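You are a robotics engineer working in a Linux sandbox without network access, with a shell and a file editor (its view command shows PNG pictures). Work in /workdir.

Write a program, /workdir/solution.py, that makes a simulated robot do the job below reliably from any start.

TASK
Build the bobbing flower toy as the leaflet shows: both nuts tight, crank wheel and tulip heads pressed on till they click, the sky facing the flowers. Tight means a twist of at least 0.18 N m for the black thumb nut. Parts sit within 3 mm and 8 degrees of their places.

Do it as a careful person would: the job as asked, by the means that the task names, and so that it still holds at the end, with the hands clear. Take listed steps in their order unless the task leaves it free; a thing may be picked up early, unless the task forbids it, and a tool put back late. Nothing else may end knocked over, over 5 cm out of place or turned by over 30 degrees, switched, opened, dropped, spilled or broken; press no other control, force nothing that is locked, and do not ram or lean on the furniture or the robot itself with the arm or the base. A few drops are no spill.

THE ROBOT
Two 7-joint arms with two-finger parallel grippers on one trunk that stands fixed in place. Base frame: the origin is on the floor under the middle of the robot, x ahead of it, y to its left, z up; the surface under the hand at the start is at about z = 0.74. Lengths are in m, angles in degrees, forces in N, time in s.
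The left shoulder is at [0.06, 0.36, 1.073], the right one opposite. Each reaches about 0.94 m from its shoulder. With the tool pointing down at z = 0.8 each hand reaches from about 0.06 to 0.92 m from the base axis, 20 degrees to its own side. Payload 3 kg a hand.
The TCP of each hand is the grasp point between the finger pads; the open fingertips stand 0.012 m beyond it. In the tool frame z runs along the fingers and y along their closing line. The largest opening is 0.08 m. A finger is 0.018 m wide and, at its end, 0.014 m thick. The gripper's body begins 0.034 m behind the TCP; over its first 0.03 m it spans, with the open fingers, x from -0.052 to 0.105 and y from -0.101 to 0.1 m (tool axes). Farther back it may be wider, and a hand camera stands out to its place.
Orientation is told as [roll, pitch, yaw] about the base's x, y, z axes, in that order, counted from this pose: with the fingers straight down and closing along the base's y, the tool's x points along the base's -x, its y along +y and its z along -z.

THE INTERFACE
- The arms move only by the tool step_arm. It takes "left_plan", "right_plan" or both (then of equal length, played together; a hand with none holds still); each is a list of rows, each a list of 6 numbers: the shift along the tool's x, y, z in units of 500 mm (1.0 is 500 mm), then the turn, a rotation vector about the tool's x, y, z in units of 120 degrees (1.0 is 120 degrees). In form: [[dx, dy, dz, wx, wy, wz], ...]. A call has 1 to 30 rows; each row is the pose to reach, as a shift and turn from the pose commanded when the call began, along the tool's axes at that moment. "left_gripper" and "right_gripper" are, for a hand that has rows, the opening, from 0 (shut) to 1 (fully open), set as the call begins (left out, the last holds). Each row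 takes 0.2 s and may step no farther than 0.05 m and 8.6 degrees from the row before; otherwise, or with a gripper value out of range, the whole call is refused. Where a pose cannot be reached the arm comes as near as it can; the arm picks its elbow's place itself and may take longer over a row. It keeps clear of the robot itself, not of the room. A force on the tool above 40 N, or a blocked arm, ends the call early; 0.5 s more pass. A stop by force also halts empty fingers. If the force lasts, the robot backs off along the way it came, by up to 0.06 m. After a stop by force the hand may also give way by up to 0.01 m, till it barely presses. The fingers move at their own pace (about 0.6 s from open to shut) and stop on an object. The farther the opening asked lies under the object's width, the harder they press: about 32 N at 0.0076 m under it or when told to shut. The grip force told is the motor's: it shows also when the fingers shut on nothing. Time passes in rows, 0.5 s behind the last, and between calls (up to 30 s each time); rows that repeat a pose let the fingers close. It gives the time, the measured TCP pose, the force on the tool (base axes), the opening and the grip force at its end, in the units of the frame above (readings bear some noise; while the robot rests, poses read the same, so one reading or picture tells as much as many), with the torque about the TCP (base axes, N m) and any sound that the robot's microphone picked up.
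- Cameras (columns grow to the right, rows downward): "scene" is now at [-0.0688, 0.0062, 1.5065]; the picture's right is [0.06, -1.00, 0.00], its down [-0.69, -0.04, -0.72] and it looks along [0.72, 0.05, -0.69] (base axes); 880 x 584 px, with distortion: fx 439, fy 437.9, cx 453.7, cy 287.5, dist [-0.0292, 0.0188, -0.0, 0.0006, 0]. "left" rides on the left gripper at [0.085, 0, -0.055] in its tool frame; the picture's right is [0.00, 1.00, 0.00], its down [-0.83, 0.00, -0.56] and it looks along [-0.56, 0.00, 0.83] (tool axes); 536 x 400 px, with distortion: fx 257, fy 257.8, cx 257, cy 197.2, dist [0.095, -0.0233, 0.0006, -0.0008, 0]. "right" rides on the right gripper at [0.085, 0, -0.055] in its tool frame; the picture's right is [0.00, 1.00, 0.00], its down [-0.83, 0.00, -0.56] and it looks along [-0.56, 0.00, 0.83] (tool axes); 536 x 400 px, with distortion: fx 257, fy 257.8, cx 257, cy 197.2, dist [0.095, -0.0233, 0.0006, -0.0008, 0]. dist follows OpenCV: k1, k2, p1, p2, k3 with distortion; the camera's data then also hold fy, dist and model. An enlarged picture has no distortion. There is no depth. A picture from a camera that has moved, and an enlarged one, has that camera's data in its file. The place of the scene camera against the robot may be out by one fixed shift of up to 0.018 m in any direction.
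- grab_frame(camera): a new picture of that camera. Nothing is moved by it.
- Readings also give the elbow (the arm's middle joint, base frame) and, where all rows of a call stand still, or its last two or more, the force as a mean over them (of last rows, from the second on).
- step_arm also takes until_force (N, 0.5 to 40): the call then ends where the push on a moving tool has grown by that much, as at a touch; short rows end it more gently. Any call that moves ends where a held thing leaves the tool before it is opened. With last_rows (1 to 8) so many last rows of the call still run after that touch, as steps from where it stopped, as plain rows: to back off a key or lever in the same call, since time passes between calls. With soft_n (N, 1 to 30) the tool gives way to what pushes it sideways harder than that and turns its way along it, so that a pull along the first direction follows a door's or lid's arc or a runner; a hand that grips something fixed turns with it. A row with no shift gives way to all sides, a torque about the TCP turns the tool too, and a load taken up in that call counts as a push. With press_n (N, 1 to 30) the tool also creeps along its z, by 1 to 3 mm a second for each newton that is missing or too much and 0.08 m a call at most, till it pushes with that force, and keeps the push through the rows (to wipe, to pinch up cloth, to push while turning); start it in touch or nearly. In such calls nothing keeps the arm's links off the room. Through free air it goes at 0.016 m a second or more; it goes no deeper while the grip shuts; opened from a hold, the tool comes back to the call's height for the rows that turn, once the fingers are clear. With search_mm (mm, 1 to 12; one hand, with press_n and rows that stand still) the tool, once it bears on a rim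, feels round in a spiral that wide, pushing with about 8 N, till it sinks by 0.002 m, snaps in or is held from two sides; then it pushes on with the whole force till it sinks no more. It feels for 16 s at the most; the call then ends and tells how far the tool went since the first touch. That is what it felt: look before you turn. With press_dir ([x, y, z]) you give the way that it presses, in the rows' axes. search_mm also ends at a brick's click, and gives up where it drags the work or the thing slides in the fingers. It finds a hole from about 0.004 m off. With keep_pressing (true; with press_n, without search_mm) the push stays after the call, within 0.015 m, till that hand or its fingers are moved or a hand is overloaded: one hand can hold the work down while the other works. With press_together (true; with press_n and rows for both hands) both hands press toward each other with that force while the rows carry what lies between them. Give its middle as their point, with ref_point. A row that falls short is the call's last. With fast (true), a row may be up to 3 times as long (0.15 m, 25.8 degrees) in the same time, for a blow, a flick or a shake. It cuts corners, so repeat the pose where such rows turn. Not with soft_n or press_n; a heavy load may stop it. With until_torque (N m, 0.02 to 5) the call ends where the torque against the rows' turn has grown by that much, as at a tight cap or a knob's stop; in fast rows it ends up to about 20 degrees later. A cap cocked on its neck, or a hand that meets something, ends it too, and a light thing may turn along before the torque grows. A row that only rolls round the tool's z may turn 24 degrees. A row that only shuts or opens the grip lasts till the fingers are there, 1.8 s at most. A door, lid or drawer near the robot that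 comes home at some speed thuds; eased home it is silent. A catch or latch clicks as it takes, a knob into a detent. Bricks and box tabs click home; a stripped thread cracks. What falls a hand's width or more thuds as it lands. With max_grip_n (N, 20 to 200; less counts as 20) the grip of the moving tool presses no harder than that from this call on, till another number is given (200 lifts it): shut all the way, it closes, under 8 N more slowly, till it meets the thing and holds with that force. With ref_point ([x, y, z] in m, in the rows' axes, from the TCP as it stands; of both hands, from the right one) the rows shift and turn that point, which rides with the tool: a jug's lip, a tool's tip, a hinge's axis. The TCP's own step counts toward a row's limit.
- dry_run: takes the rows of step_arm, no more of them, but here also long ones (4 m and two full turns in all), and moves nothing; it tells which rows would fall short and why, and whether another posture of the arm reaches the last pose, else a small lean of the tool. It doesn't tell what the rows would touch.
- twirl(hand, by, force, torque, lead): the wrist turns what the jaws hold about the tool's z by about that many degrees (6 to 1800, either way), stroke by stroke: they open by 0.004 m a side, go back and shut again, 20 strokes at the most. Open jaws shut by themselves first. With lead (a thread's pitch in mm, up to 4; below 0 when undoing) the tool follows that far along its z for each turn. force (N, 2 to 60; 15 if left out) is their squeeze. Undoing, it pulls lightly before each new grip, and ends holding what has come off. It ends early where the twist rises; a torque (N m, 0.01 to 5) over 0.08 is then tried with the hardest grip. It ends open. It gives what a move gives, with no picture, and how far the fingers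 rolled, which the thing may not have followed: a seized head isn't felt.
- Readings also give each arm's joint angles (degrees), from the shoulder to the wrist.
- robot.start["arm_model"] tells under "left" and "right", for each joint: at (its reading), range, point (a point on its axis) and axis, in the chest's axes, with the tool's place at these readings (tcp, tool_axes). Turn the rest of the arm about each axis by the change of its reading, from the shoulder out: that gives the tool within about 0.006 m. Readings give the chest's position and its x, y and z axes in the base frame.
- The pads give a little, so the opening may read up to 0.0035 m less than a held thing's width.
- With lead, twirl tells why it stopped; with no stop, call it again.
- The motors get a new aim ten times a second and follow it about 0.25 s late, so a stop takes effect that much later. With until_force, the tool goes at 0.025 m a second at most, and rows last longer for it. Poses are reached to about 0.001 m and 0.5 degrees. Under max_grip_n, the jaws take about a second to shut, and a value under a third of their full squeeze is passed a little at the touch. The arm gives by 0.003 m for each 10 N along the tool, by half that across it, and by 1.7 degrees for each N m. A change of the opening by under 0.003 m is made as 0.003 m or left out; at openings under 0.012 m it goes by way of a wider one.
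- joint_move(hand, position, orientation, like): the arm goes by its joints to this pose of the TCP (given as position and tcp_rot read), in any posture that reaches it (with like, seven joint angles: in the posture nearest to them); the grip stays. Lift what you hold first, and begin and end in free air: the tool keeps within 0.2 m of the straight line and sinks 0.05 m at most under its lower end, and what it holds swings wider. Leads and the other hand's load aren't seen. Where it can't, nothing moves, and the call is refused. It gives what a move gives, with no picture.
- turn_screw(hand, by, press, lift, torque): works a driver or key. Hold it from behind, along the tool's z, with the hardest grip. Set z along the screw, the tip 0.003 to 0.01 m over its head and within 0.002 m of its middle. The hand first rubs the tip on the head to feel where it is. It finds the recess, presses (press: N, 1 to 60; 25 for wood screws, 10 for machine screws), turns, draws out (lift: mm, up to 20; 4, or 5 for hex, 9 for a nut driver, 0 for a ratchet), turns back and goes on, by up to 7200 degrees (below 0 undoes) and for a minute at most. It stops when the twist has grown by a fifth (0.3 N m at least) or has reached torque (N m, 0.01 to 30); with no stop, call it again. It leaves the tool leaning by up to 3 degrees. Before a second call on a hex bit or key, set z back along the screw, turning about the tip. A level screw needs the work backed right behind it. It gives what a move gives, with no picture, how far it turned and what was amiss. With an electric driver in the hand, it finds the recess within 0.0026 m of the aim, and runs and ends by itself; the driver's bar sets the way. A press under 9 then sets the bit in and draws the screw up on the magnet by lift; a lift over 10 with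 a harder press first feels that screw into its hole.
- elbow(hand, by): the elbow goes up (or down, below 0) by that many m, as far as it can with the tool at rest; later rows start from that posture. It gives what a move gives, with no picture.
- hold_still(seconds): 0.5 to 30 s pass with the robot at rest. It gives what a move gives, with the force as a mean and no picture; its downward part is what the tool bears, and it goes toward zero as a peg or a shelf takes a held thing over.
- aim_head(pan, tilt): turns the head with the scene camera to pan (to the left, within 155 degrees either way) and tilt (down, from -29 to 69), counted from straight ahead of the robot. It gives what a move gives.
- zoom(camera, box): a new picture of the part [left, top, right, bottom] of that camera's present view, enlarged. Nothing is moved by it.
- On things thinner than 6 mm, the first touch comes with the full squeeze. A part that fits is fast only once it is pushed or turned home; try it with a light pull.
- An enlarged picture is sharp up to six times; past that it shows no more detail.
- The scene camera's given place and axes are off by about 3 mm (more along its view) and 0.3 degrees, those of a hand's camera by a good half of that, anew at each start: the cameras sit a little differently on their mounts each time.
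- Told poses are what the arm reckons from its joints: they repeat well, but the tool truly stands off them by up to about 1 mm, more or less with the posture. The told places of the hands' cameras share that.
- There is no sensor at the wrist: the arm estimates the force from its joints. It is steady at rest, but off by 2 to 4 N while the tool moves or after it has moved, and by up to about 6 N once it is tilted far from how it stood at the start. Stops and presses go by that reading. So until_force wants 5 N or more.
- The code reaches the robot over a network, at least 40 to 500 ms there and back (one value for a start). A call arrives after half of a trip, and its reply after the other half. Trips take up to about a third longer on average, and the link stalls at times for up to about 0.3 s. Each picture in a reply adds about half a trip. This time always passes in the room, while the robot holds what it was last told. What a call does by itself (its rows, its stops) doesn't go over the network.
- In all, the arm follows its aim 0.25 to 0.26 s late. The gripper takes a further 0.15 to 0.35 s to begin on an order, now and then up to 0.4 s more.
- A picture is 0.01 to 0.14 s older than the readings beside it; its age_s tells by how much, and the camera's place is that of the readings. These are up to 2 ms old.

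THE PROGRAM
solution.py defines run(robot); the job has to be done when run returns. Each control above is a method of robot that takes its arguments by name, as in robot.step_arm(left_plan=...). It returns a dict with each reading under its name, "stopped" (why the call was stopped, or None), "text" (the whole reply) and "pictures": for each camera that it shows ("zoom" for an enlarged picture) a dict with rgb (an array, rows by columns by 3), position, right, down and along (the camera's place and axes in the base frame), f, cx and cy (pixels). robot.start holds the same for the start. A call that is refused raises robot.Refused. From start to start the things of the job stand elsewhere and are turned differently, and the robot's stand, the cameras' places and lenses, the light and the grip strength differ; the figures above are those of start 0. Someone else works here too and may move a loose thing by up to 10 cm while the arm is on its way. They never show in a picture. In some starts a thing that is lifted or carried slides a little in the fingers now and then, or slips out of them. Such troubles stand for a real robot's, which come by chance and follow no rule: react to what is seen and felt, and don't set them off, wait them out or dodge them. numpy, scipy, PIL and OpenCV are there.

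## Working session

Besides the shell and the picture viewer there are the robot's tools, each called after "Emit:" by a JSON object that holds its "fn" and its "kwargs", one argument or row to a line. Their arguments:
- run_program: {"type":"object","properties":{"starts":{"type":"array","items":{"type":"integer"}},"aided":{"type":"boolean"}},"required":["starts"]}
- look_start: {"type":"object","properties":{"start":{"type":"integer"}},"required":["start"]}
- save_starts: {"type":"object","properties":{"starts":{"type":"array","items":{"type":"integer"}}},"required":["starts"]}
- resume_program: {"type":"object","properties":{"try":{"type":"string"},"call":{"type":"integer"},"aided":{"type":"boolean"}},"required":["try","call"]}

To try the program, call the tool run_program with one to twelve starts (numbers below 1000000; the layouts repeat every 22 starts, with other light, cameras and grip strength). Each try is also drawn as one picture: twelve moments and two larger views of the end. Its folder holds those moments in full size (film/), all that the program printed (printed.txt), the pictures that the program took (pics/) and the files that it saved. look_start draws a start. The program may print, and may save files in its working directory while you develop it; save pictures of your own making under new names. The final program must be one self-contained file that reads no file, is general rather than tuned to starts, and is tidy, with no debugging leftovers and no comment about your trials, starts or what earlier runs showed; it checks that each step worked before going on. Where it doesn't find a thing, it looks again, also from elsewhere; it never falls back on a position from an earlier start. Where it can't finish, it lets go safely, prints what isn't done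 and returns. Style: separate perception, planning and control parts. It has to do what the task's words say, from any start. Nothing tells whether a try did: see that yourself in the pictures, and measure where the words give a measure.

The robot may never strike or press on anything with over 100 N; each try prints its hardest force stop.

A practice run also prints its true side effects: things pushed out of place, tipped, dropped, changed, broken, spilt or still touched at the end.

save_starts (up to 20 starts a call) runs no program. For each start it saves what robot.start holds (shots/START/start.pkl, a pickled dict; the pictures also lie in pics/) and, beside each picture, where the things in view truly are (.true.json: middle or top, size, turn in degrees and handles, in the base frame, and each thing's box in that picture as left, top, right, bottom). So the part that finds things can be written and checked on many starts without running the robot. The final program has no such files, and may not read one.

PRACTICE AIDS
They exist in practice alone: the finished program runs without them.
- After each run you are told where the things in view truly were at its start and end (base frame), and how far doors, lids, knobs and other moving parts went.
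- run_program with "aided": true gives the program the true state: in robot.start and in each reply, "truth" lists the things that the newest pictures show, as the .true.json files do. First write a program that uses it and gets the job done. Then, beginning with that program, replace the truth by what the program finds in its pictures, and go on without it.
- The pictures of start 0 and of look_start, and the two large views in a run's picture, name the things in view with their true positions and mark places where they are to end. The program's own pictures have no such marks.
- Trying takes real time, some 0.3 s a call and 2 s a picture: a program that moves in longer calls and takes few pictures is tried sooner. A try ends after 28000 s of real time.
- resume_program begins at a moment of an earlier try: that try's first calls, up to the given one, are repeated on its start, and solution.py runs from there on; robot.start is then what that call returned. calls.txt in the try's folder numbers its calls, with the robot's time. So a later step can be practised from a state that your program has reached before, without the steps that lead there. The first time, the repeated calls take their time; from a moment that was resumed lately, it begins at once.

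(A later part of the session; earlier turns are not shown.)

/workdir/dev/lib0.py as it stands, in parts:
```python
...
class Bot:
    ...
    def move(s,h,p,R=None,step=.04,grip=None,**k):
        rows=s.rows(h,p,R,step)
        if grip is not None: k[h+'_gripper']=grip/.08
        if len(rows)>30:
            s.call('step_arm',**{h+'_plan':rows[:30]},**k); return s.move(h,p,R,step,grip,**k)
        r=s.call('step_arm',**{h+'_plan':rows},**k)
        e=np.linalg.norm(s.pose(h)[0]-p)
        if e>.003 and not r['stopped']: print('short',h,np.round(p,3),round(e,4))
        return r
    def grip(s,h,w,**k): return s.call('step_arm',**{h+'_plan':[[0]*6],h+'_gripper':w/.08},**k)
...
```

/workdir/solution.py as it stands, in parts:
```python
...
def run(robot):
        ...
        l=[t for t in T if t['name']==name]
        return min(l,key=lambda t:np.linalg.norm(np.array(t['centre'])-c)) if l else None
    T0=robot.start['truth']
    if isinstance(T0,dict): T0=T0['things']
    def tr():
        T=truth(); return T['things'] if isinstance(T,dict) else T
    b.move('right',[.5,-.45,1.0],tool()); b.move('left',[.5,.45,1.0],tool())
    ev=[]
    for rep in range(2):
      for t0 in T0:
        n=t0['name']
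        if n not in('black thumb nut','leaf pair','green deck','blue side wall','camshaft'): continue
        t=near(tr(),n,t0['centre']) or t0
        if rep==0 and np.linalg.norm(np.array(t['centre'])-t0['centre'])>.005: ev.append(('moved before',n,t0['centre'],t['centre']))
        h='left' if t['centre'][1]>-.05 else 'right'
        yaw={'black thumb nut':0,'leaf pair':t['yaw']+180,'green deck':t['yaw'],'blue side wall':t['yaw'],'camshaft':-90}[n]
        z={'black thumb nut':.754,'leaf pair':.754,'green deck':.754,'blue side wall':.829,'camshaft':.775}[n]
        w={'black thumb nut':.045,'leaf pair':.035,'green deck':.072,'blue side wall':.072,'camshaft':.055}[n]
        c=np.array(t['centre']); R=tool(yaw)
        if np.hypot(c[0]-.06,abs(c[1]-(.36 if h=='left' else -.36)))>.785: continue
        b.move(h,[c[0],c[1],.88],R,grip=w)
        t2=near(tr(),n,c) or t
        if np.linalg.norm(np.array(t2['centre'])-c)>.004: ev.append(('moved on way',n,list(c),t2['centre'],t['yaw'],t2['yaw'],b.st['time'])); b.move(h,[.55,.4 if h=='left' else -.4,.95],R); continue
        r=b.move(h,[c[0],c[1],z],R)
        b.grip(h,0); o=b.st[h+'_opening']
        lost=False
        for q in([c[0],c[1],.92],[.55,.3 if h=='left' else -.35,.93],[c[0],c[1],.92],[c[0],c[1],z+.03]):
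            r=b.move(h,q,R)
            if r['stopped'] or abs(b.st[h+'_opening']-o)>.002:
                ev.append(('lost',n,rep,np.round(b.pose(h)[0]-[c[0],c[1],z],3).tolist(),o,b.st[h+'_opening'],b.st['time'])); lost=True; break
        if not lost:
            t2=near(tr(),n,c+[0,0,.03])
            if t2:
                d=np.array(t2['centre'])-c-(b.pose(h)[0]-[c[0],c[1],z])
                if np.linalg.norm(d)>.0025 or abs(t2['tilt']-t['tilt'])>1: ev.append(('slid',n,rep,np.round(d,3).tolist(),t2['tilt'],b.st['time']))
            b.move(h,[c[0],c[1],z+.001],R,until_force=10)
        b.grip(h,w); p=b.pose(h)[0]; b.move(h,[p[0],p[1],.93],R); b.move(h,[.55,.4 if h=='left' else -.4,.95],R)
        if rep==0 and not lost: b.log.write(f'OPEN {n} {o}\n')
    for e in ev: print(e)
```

```bash
cd /workdir; grep -h ^OPEN runs/008_start10[12]/log.txt | sort | uniq | paste -sd' '
```

```text
OPEN black thumb nut 0.0258 OPEN black thumb nut 0.0259 OPEN black thumb nut 0.0261 OPEN blue side wall 0.0554 OPEN blue side wall 0.0555 OPEN blue side wall 0.0556 OPEN camshaft 0.033 OPEN camshaft 0.0335 OPEN green deck 0.0555 OPEN green deck 0.0556 OPEN leaf pair 0.0 OPEN leaf pair 0.0171
```

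```bash
cd /workdir
python3 - <<'EOF'
s=open('/workdir/solution.py').read()
s=s.replace("'blue side wall':.829","'blue side wall':.806").replace("    for rep in range(2):\n      for t0 in T0:","    k=int(round(robot.start['left_position'][0]*1e4))%3\n    T0=[T0,T0[::-1],T0[3:]+T0[:3]][k]; cnt=0\n    for rep in range(2):\n      for t0 in T0:")
s=s.replace("if np.hypot(c[0]-.06,abs(c[1]-(.36 if h=='left' else -.36)))>.785: continue","if np.hypot(c[0]-.06,abs(c[1]-(.36 if h=='left' else -.36)))>.785 or (h=='right' and c[0]>.70): continue\n        cnt+=1; rep=cnt")
s=s.replace("if rep==0 and np.linalg","if False and np.linalg").replace("np.linalg.norm(d)>.0025","np.linalg.norm(d)>.004")
s=s.replace("{'black thumb nut':0,'leaf pair':t['yaw']+180,'green deck':t['yaw'],'blue side wall':t['yaw'],'camshaft':-90}","{'black thumb nut':0,'leaf pair':t['yaw']+180,'green deck':t['yaw'],'blue side wall':t['yaw'],'camshaft':-90}")
s=s.replace("b.grip(h,0); o=b.st[h+'_opening']","b.grip(h,0); o=b.st[h+'_opening']; tg=b.st['time']\n        if o<.003: ev.append(('missed',n,rep)); b.grip(h,w); b.move(h,[c[0],c[1],.93],R); continue")
s=s.replace("o,b.st[h+'_opening'],b.st['time']))","o,b.st[h+'_opening'],round(b.st['time']-tg,1)))")
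s=s.replace("    for e in ev: print(e)","    print(k,cnt,ev)")
open('/workdir/solution.py','w').write(s)
EOF
sed -i "s/print('short',h,np.round(p,3),round(e,4))/s.log.write(f'short {h} {p} {e}\\\\n')/" dev/lib0.py
```

```text
(no output)
```

Emit:
{"fn": "run_program", "kwargs": {
  "starts": [102,106,107,108,109,110,111,112,113,114,115,116],
  "aided": true
}}

```text
start 102: the program ran to its end; ended at 263 s after 197 calls; force stops 0; side effects: none; picture: runs/009_start102/film.png
truly, at the start (base frame, m): crank toy base middle [0.795, 0.068, 0.798], turned -101.0 degrees; blue side wall middle [0.603, 0.365, 0.791], turned -89.0 degrees; blue side wall middle [0.604, 0.307, 0.791], turned -89.0 degrees; camshaft middle [0.663, 0.043, 0.773], turned 100.0 degrees; green deck middle [0.579, 0.036, 0.753], turned -99.0 degrees; medium green stem middle [0.889, -0.292, 0.809], turned -99.0 degrees; leaf pair middle [0.698, -0.145, 0.747], turned -111.0 degrees; long green stem middle [0.903, -0.201, 0.821], turned -99.0 degrees; leaf pair middle [0.629, -0.264, 0.747], turned -82.0 degrees; short green stem middle [0.896, -0.247, 0.798], turned -99.0 degrees; leaf pair middle [0.804, -0.317, 0.747], turned -98.0 degrees; red toadstool middle [0.91, -0.156, 0.784], turned -99.0 degrees; white fence middle [0.811, 0.393, 0.775], turned -100.0 degrees; sky board middle [0.872, 0.382, 0.852], turned -100.0 degrees; black thumb nut middle [0.738, -0.226, 0.748], turned -63.0 degrees; black thumb nut middle [0.619, -0.205, 0.748], turned -83.0 degrees
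truly, at the end (base frame, m): crank toy base middle [0.795, 0.068, 0.798], turned -101.0 degrees; blue side wall middle [0.601, 0.365, 0.791], turned -89.0 degrees; blue side wall middle [0.603, 0.307, 0.791], turned -88.0 degrees; camshaft middle [0.66, 0.043, 0.772], turned 0.0 degrees; green deck middle [0.579, 0.037, 0.753], turned -99.0 degrees; medium green stem middle [0.889, -0.292, 0.809], turned -99.0 degrees; leaf pair middle [0.698, -0.147, 0.747], turned -109.0 degrees; long green stem middle [0.903, -0.201, 0.821], turned -99.0 degrees; leaf pair middle [0.632, -0.276, 0.747], turned -80.0 degrees; short green stem middle [0.896, -0.247, 0.798], turned -99.0 degrees; leaf pair middle [0.804, -0.317, 0.747], turned -98.0 degrees; red toadstool middle [0.91, -0.156, 0.784], turned -99.0 degrees; white fence middle [0.811, 0.393, 0.775], turned -100.0 degrees; sky board middle [0.872, 0.382, 0.852], turned -100.0 degrees; black thumb nut middle [0.738, -0.226, 0.748], turned -63.0 degrees; black thumb nut middle [0.618, -0.206, 0.748], turned -82.0 degrees
step_arm stopped: stopped in row 4 (left hand): the held thing left the tool; the commanded pose is now the measured one
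2 14 [('lost', 'camshaft', 8, [-0.001, 0.001, 0.145], 0.033, 0.0, 1.7)]

start 106: the program ran to its end; ended at 309 s after 221 calls; force stops 0; side effects: none; picture: runs/009_start106/film.png
truly, at the start (base frame, m): crank toy base middle [0.801, 0.064, 0.798], turned -85.0 degrees; blue side wall middle [0.655, 0.386, 0.791], turned -66.0 degrees; blue side wall middle [0.679, 0.333, 0.791], turned -66.0 degrees; camshaft middle [0.647, 0.062, 0.773], turned 92.0 degrees; green deck middle [0.56, 0.04, 0.753], turned -89.0 degrees; medium green stem middle [0.88, -0.284, 0.809], turned -88.0 degrees; leaf pair middle [0.685, -0.135, 0.747], turned -93.0 degrees; long green stem middle [0.876, -0.192, 0.821], turned -88.0 degrees; leaf pair middle [0.703, -0.251, 0.747], turned -111.0 degrees; short green stem middle [0.878, -0.238, 0.798], turned -88.0 degrees; leaf pair middle [0.611, -0.329, 0.747], turned -59.0 degrees; red toadstool middle [0.874, -0.146, 0.784], turned -88.0 degrees; white fence middle [0.824, 0.363, 0.775], turned -77.0 degrees; sky board middle [0.884, 0.377, 0.852], turned -77.0 degrees; black thumb nut middle [0.634, -0.113, 0.748], turned -99.0 degrees; black thumb nut middle [0.587, -0.199, 0.748], turned -66.0 degrees
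truly, at the end (base frame, m): crank toy base middle [0.801, 0.064, 0.798], turned -85.0 degrees; blue side wall middle [0.656, 0.385, 0.791], turned -66.0 degrees; blue side wall middle [0.68, 0.333, 0.791], turned -66.0 degrees; camshaft middle [0.649, 0.069, 0.772], turned 173.0 degrees; green deck middle [0.561, 0.041, 0.753], turned -89.0 degrees; medium green stem middle [0.88, -0.284, 0.809], turned -88.0 degrees; leaf pair middle [0.719, -0.058, 0.747], turned -99.0 degrees; long green stem middle [0.876, -0.192, 0.821], turned -88.0 degrees; leaf pair middle [0.703, -0.251, 0.747], turned -111.0 degrees; short green stem middle [0.878, -0.238, 0.798], turned -88.0 degrees; leaf pair middle [0.612, -0.33, 0.747], turned -59.0 degrees; red toadstool middle [0.874, -0.146, 0.784], turned -88.0 degrees; white fence middle [0.824, 0.363, 0.775], turned -77.0 degrees; sky board middle [0.884, 0.377, 0.852], turned -77.0 degrees; black thumb nut middle [0.633, -0.114, 0.748], turned -100.0 degrees; black thumb nut middle [0.587, -0.199, 0.748], turned -66.0 degrees
0 16 [('missed', 'leaf pair', 13)]

start 107: the program ran to its end; ended at 294 s after 224 calls; force stops 0; side effects: none; picture: runs/009_start107/film.png
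truly, at the start (base frame, m): crank toy base middle [0.807, 0.045, 0.798], turned -85.0 degrees; blue side wall middle [0.64, 0.372, 0.791], turned -103.0 degrees; blue side wall middle [0.627, 0.316, 0.791], turned -103.0 degrees; camshaft middle [0.671, 0.035, 0.773], turned 105.0 degrees; green deck middle [0.568, 0.035, 0.753], turned -89.0 degrees; medium green stem middle [0.826, -0.345, 0.809], turned -88.0 degrees; leaf pair middle [0.642, -0.154, 0.747], turned -115.0 degrees; long green stem middle [0.822, -0.253, 0.821], turned -88.0 degrees; leaf pair middle [0.73, -0.286, 0.747], turned -88.0 degrees; short green stem middle [0.824, -0.299, 0.798], turned -88.0 degrees; leaf pair middle [0.68, -0.362, 0.747], turned -57.0 degrees; red toadstool middle [0.82, -0.207, 0.784], turned -88.0 degrees; white fence middle [0.85, 0.343, 0.775], turned -116.0 degrees; sky board middle [0.906, 0.316, 0.852], turned -116.0 degrees; black thumb nut middle [0.589, -0.149, 0.748], turned -72.0 degrees; black thumb nut middle [0.577, -0.206, 0.748], turned -85.0 degrees
truly, at the end (base frame, m): crank toy base middle [0.807, 0.045, 0.798], turned -85.0 degrees; blue side wall middle [0.639, 0.373, 0.791], turned -103.0 degrees; blue side wall middle [0.626, 0.315, 0.791], turned -103.0 degrees; camshaft middle [0.675, 0.033, 0.773], turned 5.0 degrees; green deck middle [0.568, 0.038, 0.753], turned -89.0 degrees; medium green stem middle [0.826, -0.345, 0.809], turned -88.0 degrees; leaf pair middle [0.639, -0.154, 0.747], turned -113.0 degrees; long green stem middle [0.822, -0.253, 0.821], turned -88.0 degrees; leaf pair middle [0.73, -0.286, 0.747], turned -88.0 degrees; short green stem middle [0.824, -0.299, 0.798], turned -88.0 degrees; leaf pair middle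 [0.678, -0.36, 0.747], turned -56.0 degrees; red toadstool middle [0.82, -0.207, 0.784], turned -88.0 degrees; white fence middle [0.85, 0.343, 0.775], turned -116.0 degrees; sky board middle [0.906, 0.316, 0.852], turned -116.0 degrees; black thumb nut middle [0.618, -0.302, 0.748], turned -64.0 degrees; black thumb nut middle [0.576, -0.206, 0.748], turned -85.0 degrees
step_arm stopped: stopped in row 6 (right hand): the held thing left the tool; the commanded pose is now the measured one
0 16 [('lost', 'black thumb nut', 15, [-0.04, -0.201, 0.176], 0.0255, 0.0, 3.3)]

start 108: the program ran to its end; ended at 346 s after 202 calls; force stops 0; side effects: none; picture: runs/009_start108/film.png
truly, at the start (base frame, m): crank toy base middle [0.83, 0.059, 0.798], turned -82.0 degrees; blue side wall middle [0.753, 0.384, 0.791], turned -120.0 degrees; blue side wall middle [0.725, 0.334, 0.791], turned -120.0 degrees; camshaft middle [0.689, 0.034, 0.773], turned 106.0 degrees; green deck middle [0.583, 0.026, 0.753], turned -83.0 degrees; medium green stem middle [0.841, -0.284, 0.809], turned -88.0 degrees; leaf pair middle [0.716, -0.159, 0.747], turned -86.0 degrees; long green stem middle [0.839, -0.192, 0.821], turned -88.0 degrees; leaf pair middle [0.58, -0.185, 0.747], turned -82.0 degrees; short green stem middle [0.84, -0.238, 0.798], turned -88.0 degrees; leaf pair middle [0.726, -0.224, 0.747], turned -90.0 degrees; red toadstool middle [0.837, -0.146, 0.784], turned -88.0 degrees; white fence middle [0.864, 0.357, 0.775], turned -101.0 degrees; sky board middle [0.925, 0.345, 0.852], turned -101.0 degrees; black thumb nut middle [0.639, -0.135, 0.748], turned -95.0 degrees; black thumb nut middle [0.639, -0.213, 0.748], turned -93.0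 degrees
truly, at the end (base frame, m): crank toy base middle [0.83, 0.059, 0.798], turned -82.0 degrees; blue side wall middle [0.752, 0.385, 0.791], turned -120.0 degrees; blue side wall middle [0.723, 0.334, 0.791], turned -120.0 degrees; camshaft middle [0.692, 0.033, 0.773], turned 3.0 degrees; green deck middle [0.583, 0.027, 0.753], turned -83.0 degrees; medium green stem middle [0.841, -0.284, 0.809], turned -88.0 degrees; leaf pair middle [0.716, -0.159, 0.747], turned -86.0 degrees; long green stem middle [0.839, -0.192, 0.821], turned -88.0 degrees; leaf pair middle [0.579, -0.186, 0.747], turned -82.0 degrees; short green stem middle [0.84, -0.238, 0.798], turned -88.0 degrees; leaf pair middle [0.726, -0.224, 0.747], turned -90.0 degrees; red toadstool middle [0.837, -0.146, 0.784], turned -88.0 degrees; white fence middle [0.864, 0.357, 0.775], turned -101.0 degrees; sky board middle [0.925, 0.345, 0.852], turned -101.0 degrees; black thumb nut middle [0.638, -0.137, 0.748], turned -95.0 degrees; black thumb nut middle [0.637, -0.212, 0.748], turned -93.0 degrees
0 14 []

start 109: the program ran to its end; ended at 327 s after 247 calls; force stops 4, the hardest at 40 N; side effects: none; picture: runs/009_start109/film.png
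truly, at the start (base frame, m): crank toy base middle [0.786, 0.041, 0.798], turned -88.0 degrees; blue side wall middle [0.7, 0.342, 0.791], turned -126.0 degrees; blue side wall middle [0.665, 0.295, 0.791], turned -126.0 degrees; camshaft middle [0.663, 0.043, 0.773], turned 100.0 degrees; green deck middle [0.584, 0.036, 0.753], turned -95.0 degrees; medium green stem middle [0.842, -0.319, 0.809], turned -93.0 degrees; leaf pair middle [0.678, -0.172, 0.747], turned -134.0 degrees; long green stem middle [0.848, -0.227, 0.821], turned -93.0 degrees; leaf pair middle [0.659, -0.246, 0.747], turned -68.0 degrees; short green stem middle [0.845, -0.273, 0.798], turned -93.0 degrees; leaf pair middle [0.646, -0.323, 0.747], turned -42.0 degrees; red toadstool middle [0.85, -0.181, 0.784], turned -93.0 degrees; white fence middle [0.846, 0.364, 0.775], turned -126.0 degrees; sky board middle [0.897, 0.327, 0.852], turned -126.0 degrees; black thumb nut middle [0.618, -0.126, 0.748], turned -100.0 degrees; black thumb nut middle [0.607, -0.195, 0.748], turned -98.0 degrees
truly, at the end (base frame, m): crank toy base middle [0.786, 0.041, 0.798], turned -88.0 degrees; blue side wall middle [0.698, 0.342, 0.791], turned -126.0 degrees; blue side wall middle [0.664, 0.295, 0.791], turned -126.0 degrees; camshaft middle [0.665, 0.042, 0.773], turned 0.0 degrees; green deck middle [0.587, 0.037, 0.753], turned -95.0 degrees; medium green stem middle [0.842, -0.319, 0.809], turned -93.0 degrees; leaf pair middle [0.663, -0.089, 0.747], turned -110.0 degrees; long green stem middle [0.848, -0.227, 0.821], turned -93.0 degrees; leaf pair middle [0.658, -0.247, 0.747], turned -66.0 degrees; short green stem middle [0.845, -0.273, 0.798], turned -93.0 degrees; leaf pair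 middle [0.645, -0.324, 0.747], turned -44.0 degrees; red toadstool middle [0.85, -0.181, 0.784], turned -93.0 degrees; white fence middle [0.846, 0.364, 0.775], turned -126.0 degrees; sky board middle [0.897, 0.327, 0.852], turned -126.0 degrees; black thumb nut middle [0.618, -0.126, 0.748], turned -99.0 degrees; black thumb nut middle [0.607, -0.195, 0.748], turned -99.0 degrees
step_arm stopped: stopped in row 4 (right hand): the force on the tool passed its limit at 40 N (the readings are from after the stop); the commanded pose is now the me
step_arm stopped: stopped in row 4 (right hand): the force on the tool passed its limit at 40 N (the readings are from after the stop); the commanded pose is now the me
step_arm stopped: stopped in row 4 (right hand): the force on the tool passed its limit at 40 N (the readings are from after the stop); the commanded pose is now the me
step_arm stopped: stopped in row 4 (right hand): the force on the tool passed its limit at 40 N (the readings are from after the stop); the commanded pose is now the me
0 18 [('missed', 'leaf pair', 5), ('slid', 'green deck', 13, [0.0, -0.0, -0.004], 2, 226.8)]

start 110: the program ran to its end; ended at 311 s after 228 calls; force stops 0; side effects: none; picture: runs/009_start110/film.png
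truly, at the start (base frame, m): crank toy base middle [0.785, 0.074, 0.798], turned -91.0 degrees; blue side wall middle [0.634, 0.351, 0.791], turned -95.0 degrees; blue side wall middle [0.628, 0.293, 0.791], turned -95.0 degrees; camshaft middle [0.658, 0.033, 0.773], turned 99.0 degrees; green deck middle [0.579, 0.025, 0.753], turned -91.0 degrees; medium green stem middle [0.867, -0.256, 0.809], turned -90.0 degrees; leaf pair middle [0.739, -0.136, 0.747], turned -75.0 degrees; long green stem middle [0.867, -0.164, 0.821], turned -90.0 degrees; leaf pair middle [0.551, -0.146, 0.747], turned -109.0 degrees; short green stem middle [0.867, -0.21, 0.798], turned -90.0 degrees; leaf pair middle [0.624, -0.319, 0.747], turned -56.0 degrees; red toadstool middle [0.867, -0.118, 0.784], turned -90.0 degrees; white fence middle [0.805, 0.37, 0.775], turned -97.0 degrees; sky board middle [0.867, 0.363, 0.852], turned -97.0 degrees; black thumb nut middle [0.627, -0.156, 0.748], turned -71.0 degrees; black thumb nut middle [0.619, -0.235, 0.748], turned -107.0 degrees
truly, at the end (base frame, m): crank toy base middle [0.785, 0.074, 0.798], turned -91.0 degrees; blue side wall middle [0.632, 0.351, 0.791], turned -95.0 degrees; blue side wall middle [0.628, 0.293, 0.791], turned -95.0 degrees; camshaft middle [0.661, 0.032, 0.773], turned 1.0 degrees; green deck middle [0.581, 0.025, 0.753], turned -91.0 degrees; medium green stem middle [0.867, -0.256, 0.809], turned -90.0 degrees; leaf pair middle [0.739, -0.136, 0.747], turned -75.0 degrees; long green stem middle [0.867, -0.164, 0.821], turned -90.0 degrees; leaf pair middle [0.551, -0.147, 0.747], turned -108.0 degrees; short green stem middle [0.867, -0.21, 0.798], turned -90.0 degrees; leaf pair middle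 [0.623, -0.318, 0.747], turned -56.0 degrees; red toadstool middle [0.867, -0.118, 0.784], turned -90.0 degrees; white fence middle [0.805, 0.37, 0.775], turned -97.0 degrees; sky board middle [0.867, 0.363, 0.852], turned -97.0 degrees; black thumb nut middle [0.628, -0.154, 0.748], turned -79.0 degrees; black thumb nut middle [0.618, -0.235, 0.748], turned -106.0 degrees
0 16 [('slid', 'blue side wall', 1, [-0.0, -0.0, -0.033], 0, 15.5), ('slid', 'green deck', 4, [-0.0, 0.0, -0.004], 2, 69.3), ('slid', 'green deck', 12, [0.0, 0.001, -0.004], 2, 226.0)]

start 111: the program ran to its end; ended at 290 s after 226 calls; force stops 5, the hardest at 40 N; side effects: none; picture: runs/009_start111/film.png
truly, at the start (base frame, m): crank toy base middle [0.789, 0.051, 0.798], turned -88.0 degrees; blue side wall middle [0.588, 0.389, 0.791], turned -58.0 degrees; blue side wall middle [0.618, 0.34, 0.791], turned -58.0 degrees; camshaft middle [0.671, 0.03, 0.773], turned 103.0 degrees; green deck middle [0.571, 0.092, 0.753], turned -86.0 degrees; medium green stem middle [0.865, -0.309, 0.809], turned -79.0 degrees; leaf pair middle [0.671, -0.159, 0.747], turned -108.0 degrees; long green stem middle [0.848, -0.219, 0.821], turned -79.0 degrees; leaf pair middle [0.656, -0.239, 0.747], turned -67.0 degrees; short green stem middle [0.857, -0.264, 0.798], turned -79.0 degrees; leaf pair middle [0.63, -0.338, 0.747], turned -86.0 degrees; red toadstool middle [0.839, -0.173, 0.784], turned -79.0 degrees; white fence middle [0.809, 0.355, 0.775], turned -106.0 degrees; sky board middle [0.868, 0.337, 0.852], turned -106.0 degrees; black thumb nut middle [0.576, -0.126, 0.748], turned -82.0 degrees; black thumb nut middle [0.589, -0.176, 0.748], turned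 -61.0 degrees
truly, at the end (base frame, m): crank toy base middle [0.789, 0.051, 0.798], turned -88.0 degrees; blue side wall middle [0.587, 0.389, 0.791], turned -59.0 degrees; blue side wall middle [0.618, 0.34, 0.791], turned -58.0 degrees; camshaft middle [0.671, 0.03, 0.773], turned -178.0 degrees; green deck middle [0.571, 0.092, 0.753], turned -85.0 degrees; medium green stem middle [0.865, -0.309, 0.809], turned -79.0 degrees; leaf pair middle [0.693, -0.236, 0.747], turned -102.0 degrees; long green stem middle [0.848, -0.219, 0.821], turned -79.0 degrees; leaf pair middle [0.646, -0.243, 0.747], turned -58.0 degrees; short green stem middle [0.857, -0.264, 0.798], turned -79.0 degrees; leaf pair middle [0.629, -0.337, 0.747], turned -86.0 degrees; red toadstool middle [0.839, -0.173, 0.784], turned -79.0 degrees; white fence middle [0.809, 0.355, 0.775], turned -106.0 degrees; sky board middle [0.868, 0.337, 0.852], turned -106.0 degrees; black thumb nut middle [0.574, -0.123, 0.748], turned -82.0 degrees; black thumb nut middle [0.589, -0.173, 0.748], turned -63.0 degrees
step_arm stopped: stopped in row 4 (right hand): the force on the tool passed its limit at 40 N (the readings are from after the stop); the commanded pose is now the me
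step_arm stopped: stopped in row 1 (right hand): the force on the tool passed its limit at 40 N (the readings are from after the stop); the commanded pose is now the me
step_arm stopped: stopped in row 4 (right hand): the force on the tool passed its limit at 40 N (the readings are from after the stop); the commanded pose is now the me
step_arm stopped: stopped in row 1 (right hand): the force on the tool passed its limit at 40 N (the readings are from after the stop); the commanded pose is now the me
step_arm stopped: stopped in row 4 (right hand): the force on the tool passed its limit at 40 N (the readings are from after the stop); the commanded pose is now the me
2 18 [('missed', 'leaf pair', 3), ('missed', 'leaf pair', 4), ('missed', 'leaf pair', 12), ('missed', 'leaf pair', 13)]

start 112: the program ran to its end; ended at 336 s after 254 calls; force stops 0; side effects: none; picture: runs/009_start112/film.png
truly, at the start (base frame, m): crank toy base middle [0.798, 0.036, 0.798], turned -90.0 degrees; blue side wall middle [0.703, 0.383, 0.791], turned -85.0 degrees; blue side wall middle [0.708, 0.325, 0.791], turned -85.0 degrees; camshaft middle [0.655, 0.039, 0.773], turned 102.0 degrees; green deck middle [0.574, 0.028, 0.753], turned -95.0 degrees; medium green stem middle [0.834, -0.311, 0.809], turned -106.0 degrees; leaf pair middle [0.665, -0.14, 0.747], turned -101.0 degrees; long green stem middle [0.861, -0.223, 0.821], turned -106.0 degrees; leaf pair middle [0.654, -0.253, 0.747], turned -58.0 degrees; short green stem middle [0.847, -0.267, 0.798], turned -106.0 degrees; leaf pair middle [0.611, -0.323, 0.747], turned -89.0 degrees; red toadstool middle [0.874, -0.179, 0.784], turned -106.0 degrees; white fence middle [0.859, 0.311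, 0.775], turned -78.0 degrees; sky board middle [0.919, 0.324, 0.852], turned -78.0 degrees; black thumb nut middle [0.608, -0.141, 0.748], turned -72.0 degrees; black thumb nut middle [0.553, -0.206, 0.748], turned -111.0 degrees
truly, at the end (base frame, m): crank toy base middle [0.798, 0.036, 0.798], turned -90.0 degrees; blue side wall middle [0.703, 0.384, 0.791], turned -85.0 degrees; blue side wall middle [0.707, 0.325, 0.791], turned -85.0 degrees; camshaft middle [0.655, 0.043, 0.773], turned 1.0 degrees; green deck middle [0.573, 0.028, 0.753], turned -95.0 degrees; medium green stem middle [0.834, -0.311, 0.809], turned -106.0 degrees; leaf pair middle [0.665, -0.139, 0.747], turned -100.0 degrees; long green stem middle [0.861, -0.223, 0.821], turned -106.0 degrees; leaf pair middle [0.653, -0.254, 0.747], turned -59.0 degrees; short green stem middle [0.847, -0.267, 0.798], turned -106.0 degrees; leaf pair middle [0.608, -0.324, 0.747], turned -90.0 degrees; red toadstool middle [0.874, -0.179, 0.784], turned -106.0 degrees; white fence middle [0.859, 0.311, 0.775], turned -78.0 degrees; sky board middle [0.919, 0.324, 0.852], turned -78.0 degrees; black thumb nut middle [0.607, -0.143, 0.748], turned -72.0 degrees; black thumb nut middle [0.554, -0.207, 0.748], turned -111.0 degrees
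2 18 []

start 113: the program ran to its end; ended at 446 s after 247 calls; force stops 3, the hardest at 40 N; side effects: none; picture: runs/009_start113/film.png
truly, at the start (base frame, m): crank toy base middle [0.803, 0.027, 0.798], turned -81.0 degrees; blue side wall middle [0.679, 0.408, 0.791], turned -102.0 degrees; blue side wall middle [0.667, 0.351, 0.791], turned -102.0 degrees; camshaft middle [0.659, 0.028, 0.773], turned 93.0 degrees; green deck middle [0.567, 0.082, 0.753], turned -94.0 degrees; medium green stem middle [0.838, -0.321, 0.809], turned -90.0 degrees; leaf pair middle [0.672, -0.15, 0.747], turned -127.0 degrees; long green stem middle [0.838, -0.229, 0.821], turned -90.0 degrees; leaf pair middle [0.623, -0.249, 0.747], turned -63.0 degrees; short green stem middle [0.838, -0.275, 0.798], turned -90.0 degrees; leaf pair middle [0.682, -0.235, 0.747], turned -94.0 degrees; red toadstool middle [0.838, -0.183, 0.784], turned -90.0 degrees; white fence middle [0.826, 0.336, 0.775], turned -102.0 degrees; sky board middle [0.887, 0.323, 0.852], turned -102.0 degrees; black thumb nut middle [0.616, -0.154, 0.748], turned -100.0 degrees; black thumb nut middle [0.564, -0.132, 0.748], turned -92.0 degrees
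truly, at the end (base frame, m): crank toy base middle [0.803, 0.027, 0.798], turned -81.0 degrees; blue side wall middle [0.678, 0.413, 0.792], turned -102.0 degrees; blue side wall middle [0.671, 0.377, 0.79], turned -102.0 degrees; camshaft middle [0.66, 0.031, 0.773], turned -5.0 degrees; green deck middle [0.551, 0.055, 0.753], turned -93.0 degrees; medium green stem middle [0.838, -0.321, 0.809], turned -90.0 degrees; leaf pair middle [0.671, -0.151, 0.747], turned -127.0 degrees; long green stem middle [0.838, -0.229, 0.821], turned -90.0 degrees; leaf pair middle [0.622, -0.25, 0.747], turned -63.0 degrees; short green stem middle [0.838, -0.275, 0.798], turned -90.0 degrees; leaf pair middle [0.681, -0.236, 0.747], turned -94.0 degrees; red toadstool middle [0.838, -0.183, 0.784], turned -90.0 degrees; white fence middle [0.826, 0.336, 0.775], turned -102.0 degrees; sky board middle [0.887, 0.323, 0.852], turned -102.0 degrees; black thumb nut middle [0.615, -0.154, 0.748], turned -102.0 degrees; black thumb nut middle [0.566, -0.132, 0.748], turned -93.0 degrees
step_arm stopped: stopped in row 4 (left hand): the force on the tool passed its limit at 40 N (the readings are from after the stop); the commanded pose is now the mea
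step_arm stopped: stopped in row 1 (left hand): the force on the tool passed its limit at 40 N (the readings are from after the stop); the commanded pose is now the mea
step_arm stopped: stopped in row 4 (right hand): the force on the tool passed its limit at 40 N (the readings are from after the stop); the commanded pose is now the me
0 18 [('missed', 'green deck', 4)]

start 114: the program ran to its end; ended at 377 s after 254 calls; force stops 0; side effects: none; picture: runs/009_start114/film.png
truly, at the start (base frame, m): crank toy base middle [0.793, 0.02, 0.798], turned -93.0 degrees; blue side wall middle [0.679, 0.39, 0.791], turned -75.0 degrees; blue side wall middle [0.694, 0.334, 0.791], turned -75.0 degrees; camshaft middle [0.672, 0.051, 0.773], turned 101.0 degrees; green deck middle [0.592, 0.027, 0.753], turned -92.0 degrees; medium green stem middle [0.822, -0.319, 0.809], turned -93.0 degrees; leaf pair middle [0.655, -0.168, 0.747], turned -134.0 degrees; long green stem middle [0.826, -0.227, 0.821], turned -93.0 degrees; leaf pair middle [0.683, -0.235, 0.747], turned -70.0 degrees; short green stem middle [0.824, -0.273, 0.798], turned -93.0 degrees; leaf pair middle [0.627, -0.332, 0.747], turned -52.0 degrees; red toadstool middle [0.828, -0.181, 0.784], turned -93.0 degrees; white fence middle [0.853, 0.35, 0.775], turned -71.0 degrees; sky board middle [0.912, 0.37, 0.852], turned -71.0 degrees; black thumb nut middle [0.548, -0.139, 0.748], turned -98.0 degrees; black thumb nut middle [0.627, -0.24, 0.748], turned -108.0 degrees
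truly, at the end (base frame, m): crank toy base middle [0.793, 0.02, 0.798], turned -93.0 degrees; blue side wall middle [0.677, 0.389, 0.791], turned -75.0 degrees; blue side wall middle [0.693, 0.333, 0.791], turned -74.0 degrees; camshaft middle [0.672, 0.052, 0.773], turned 1.0 degrees; green deck middle [0.592, 0.028, 0.753], turned -91.0 degrees; medium green stem middle [0.822, -0.319, 0.809], turned -93.0 degrees; leaf pair middle [0.655, -0.169, 0.747], turned -135.0 degrees; long green stem middle [0.826, -0.227, 0.821], turned -93.0 degrees; leaf pair middle [0.682, -0.234, 0.747], turned -69.0 degrees; short green stem middle [0.824, -0.273, 0.798], turned -93.0 degrees; leaf pair middle [0.625, -0.332, 0.747], turned -53.0 degrees; red toadstool middle [0.828, -0.181, 0.784], turned -93.0 degrees; white fence middle [0.853, 0.35, 0.775], turned -71.0 degrees; sky board middle [0.912, 0.37, 0.852], turned -71.0 degrees; black thumb nut middle [0.547, -0.141, 0.748], turned -99.0 degrees; black thumb nut middle [0.628, -0.242, 0.748], turned -107.0 degrees
0 18 []

start 115: the program ran to its end; ended at 391 s after 254 calls; force stops 0; side effects: none; picture: runs/009_start115/film.png
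truly, at the start (base frame, m): crank toy base middle [0.814, 0.054, 0.798], turned -94.0 degrees; blue side wall middle [0.63, 0.381, 0.791], turned -98.0 degrees; blue side wall middle [0.621, 0.324, 0.791], turned -98.0 degrees; camshaft middle [0.677, 0.07, 0.773], turned 101.0 degrees; green deck middle [0.582, 0.08, 0.753], turned -83.0 degrees; medium green stem middle [0.84, -0.297, 0.809], turned -92.0 degrees; leaf pair middle [0.698, -0.141, 0.747], turned -107.0 degrees; long green stem middle [0.843, -0.205, 0.821], turned -92.0 degrees; leaf pair middle [0.659, -0.227, 0.747], turned -85.0 degrees; short green stem middle [0.841, -0.251, 0.798], turned -92.0 degrees; leaf pair middle [0.684, -0.363, 0.747], turned -34.0 degrees; red toadstool middle [0.844, -0.159, 0.784], turned -92.0 degrees; white fence middle [0.817, 0.333, 0.775], turned -88.0 degrees; sky board middle [0.88, 0.335, 0.852], turned -88.0 degrees; black thumb nut middle [0.592, -0.092, 0.748], turned -57.0 degrees; black thumb nut middle [0.617, -0.193, 0.748], turned -81.0 degrees
truly, at the end (base frame, m): crank toy base middle [0.814, 0.054, 0.798], turned -94.0 degrees; blue side wall middle [0.629, 0.381, 0.791], turned -98.0 degrees; blue side wall middle [0.62, 0.324, 0.791], turned -98.0 degrees; camshaft middle [0.676, 0.07, 0.773], turned 1.0 degrees; green deck middle [0.582, 0.08, 0.753], turned -84.0 degrees; medium green stem middle [0.84, -0.297, 0.809], turned -92.0 degrees; leaf pair middle [0.696, -0.141, 0.747], turned -107.0 degrees; long green stem middle [0.843, -0.205, 0.821], turned -92.0 degrees; leaf pair middle [0.658, -0.228, 0.747], turned -85.0 degrees; short green stem middle [0.841, -0.251, 0.798], turned -92.0 degrees; leaf pair middle [0.684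, -0.363, 0.747], turned -33.0 degrees; red toadstool middle [0.844, -0.159, 0.784], turned -92.0 degrees; white fence middle [0.817, 0.333, 0.775], turned -88.0 degrees; sky board middle [0.88, 0.335, 0.852], turned -88.0 degrees; black thumb nut middle [0.594, -0.091, 0.748], turned -57.0 degrees; black thumb nut middle [0.615, -0.194, 0.748], turned -80.0 degrees
0 18 [('slid', 'green deck', 4, [-0.0, 0.001, -0.008], 0, 81.0)]

start 116: the program ran to its end; ended at 365 s after 254 calls; force stops 0; side effects: none; picture: runs/009_start116/film.png
truly, at the start (base frame, m): crank toy base middle [0.812, 0.073, 0.798], turned -83.0 degrees; blue side wall middle [0.636, 0.364, 0.791], turned -93.0 degrees; blue side wall middle [0.633, 0.306, 0.791], turned -93.0 degrees; camshaft middle [0.663, 0.025, 0.773], turned 101.0 degrees; green deck middle [0.583, 0.064, 0.753], turned -84.0 degrees; medium green stem middle [0.835, -0.331, 0.809], turned -121.0 degrees; leaf pair middle [0.688, -0.171, 0.747], turned -114.0 degrees; long green stem middle [0.882, -0.252, 0.821], turned -121.0 degrees; leaf pair middle [0.579, -0.22, 0.747], turned -90.0 degrees; short green stem middle [0.859, -0.291, 0.798], turned -121.0 degrees; leaf pair middle [0.6, -0.294, 0.747], turned -44.0 degrees; red toadstool middle [0.906, -0.213, 0.784], turned -121.0 degrees; white fence middle [0.826, 0.361, 0.775], turned -72.0 degrees; sky board middle [0.885, 0.38, 0.852], turned -72.0 degrees; black thumb nut middle [0.553, -0.125, 0.748], turned -117.0 degrees; black thumb nut middle [0.621, -0.165, 0.748], turned -73.0 degrees
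truly, at the end (base frame, m): crank toy base middle [0.812, 0.073, 0.798], turned -83.0 degrees; blue side wall middle [0.636, 0.363, 0.791], turned -93.0 degrees; blue side wall middle [0.633, 0.279, 0.788], turned -93.0 degrees; camshaft middle [0.663, 0.025, 0.773], turned 1.0 degrees; green deck middle [0.583, 0.062, 0.753], turned -85.0 degrees; medium green stem middle [0.835, -0.331, 0.809], turned -121.0 degrees; leaf pair middle [0.688, -0.173, 0.747], turned -114.0 degrees; long green stem middle [0.882, -0.252, 0.821], turned -121.0 degrees; leaf pair middle [0.578, -0.222, 0.747], turned -90.0 degrees; short green stem middle [0.859, -0.291, 0.798], turned -121.0 degrees; leaf pair middle [0.599, -0.293, 0.747], turned -44.0 degrees; red toadstool middle [0.906, -0.213, 0.784], turned -121.0 degrees; white fence middle [0.826, 0.361, 0.775], turned -72.0 degrees; sky board middle [0.885, 0.38, 0.852], turned -72.0 degrees; black thumb nut middle [0.553, -0.123, 0.748], turned -118.0 degrees; black thumb nut middle [0.622, -0.166, 0.748], turned -74.0 degrees
1 18 []
```

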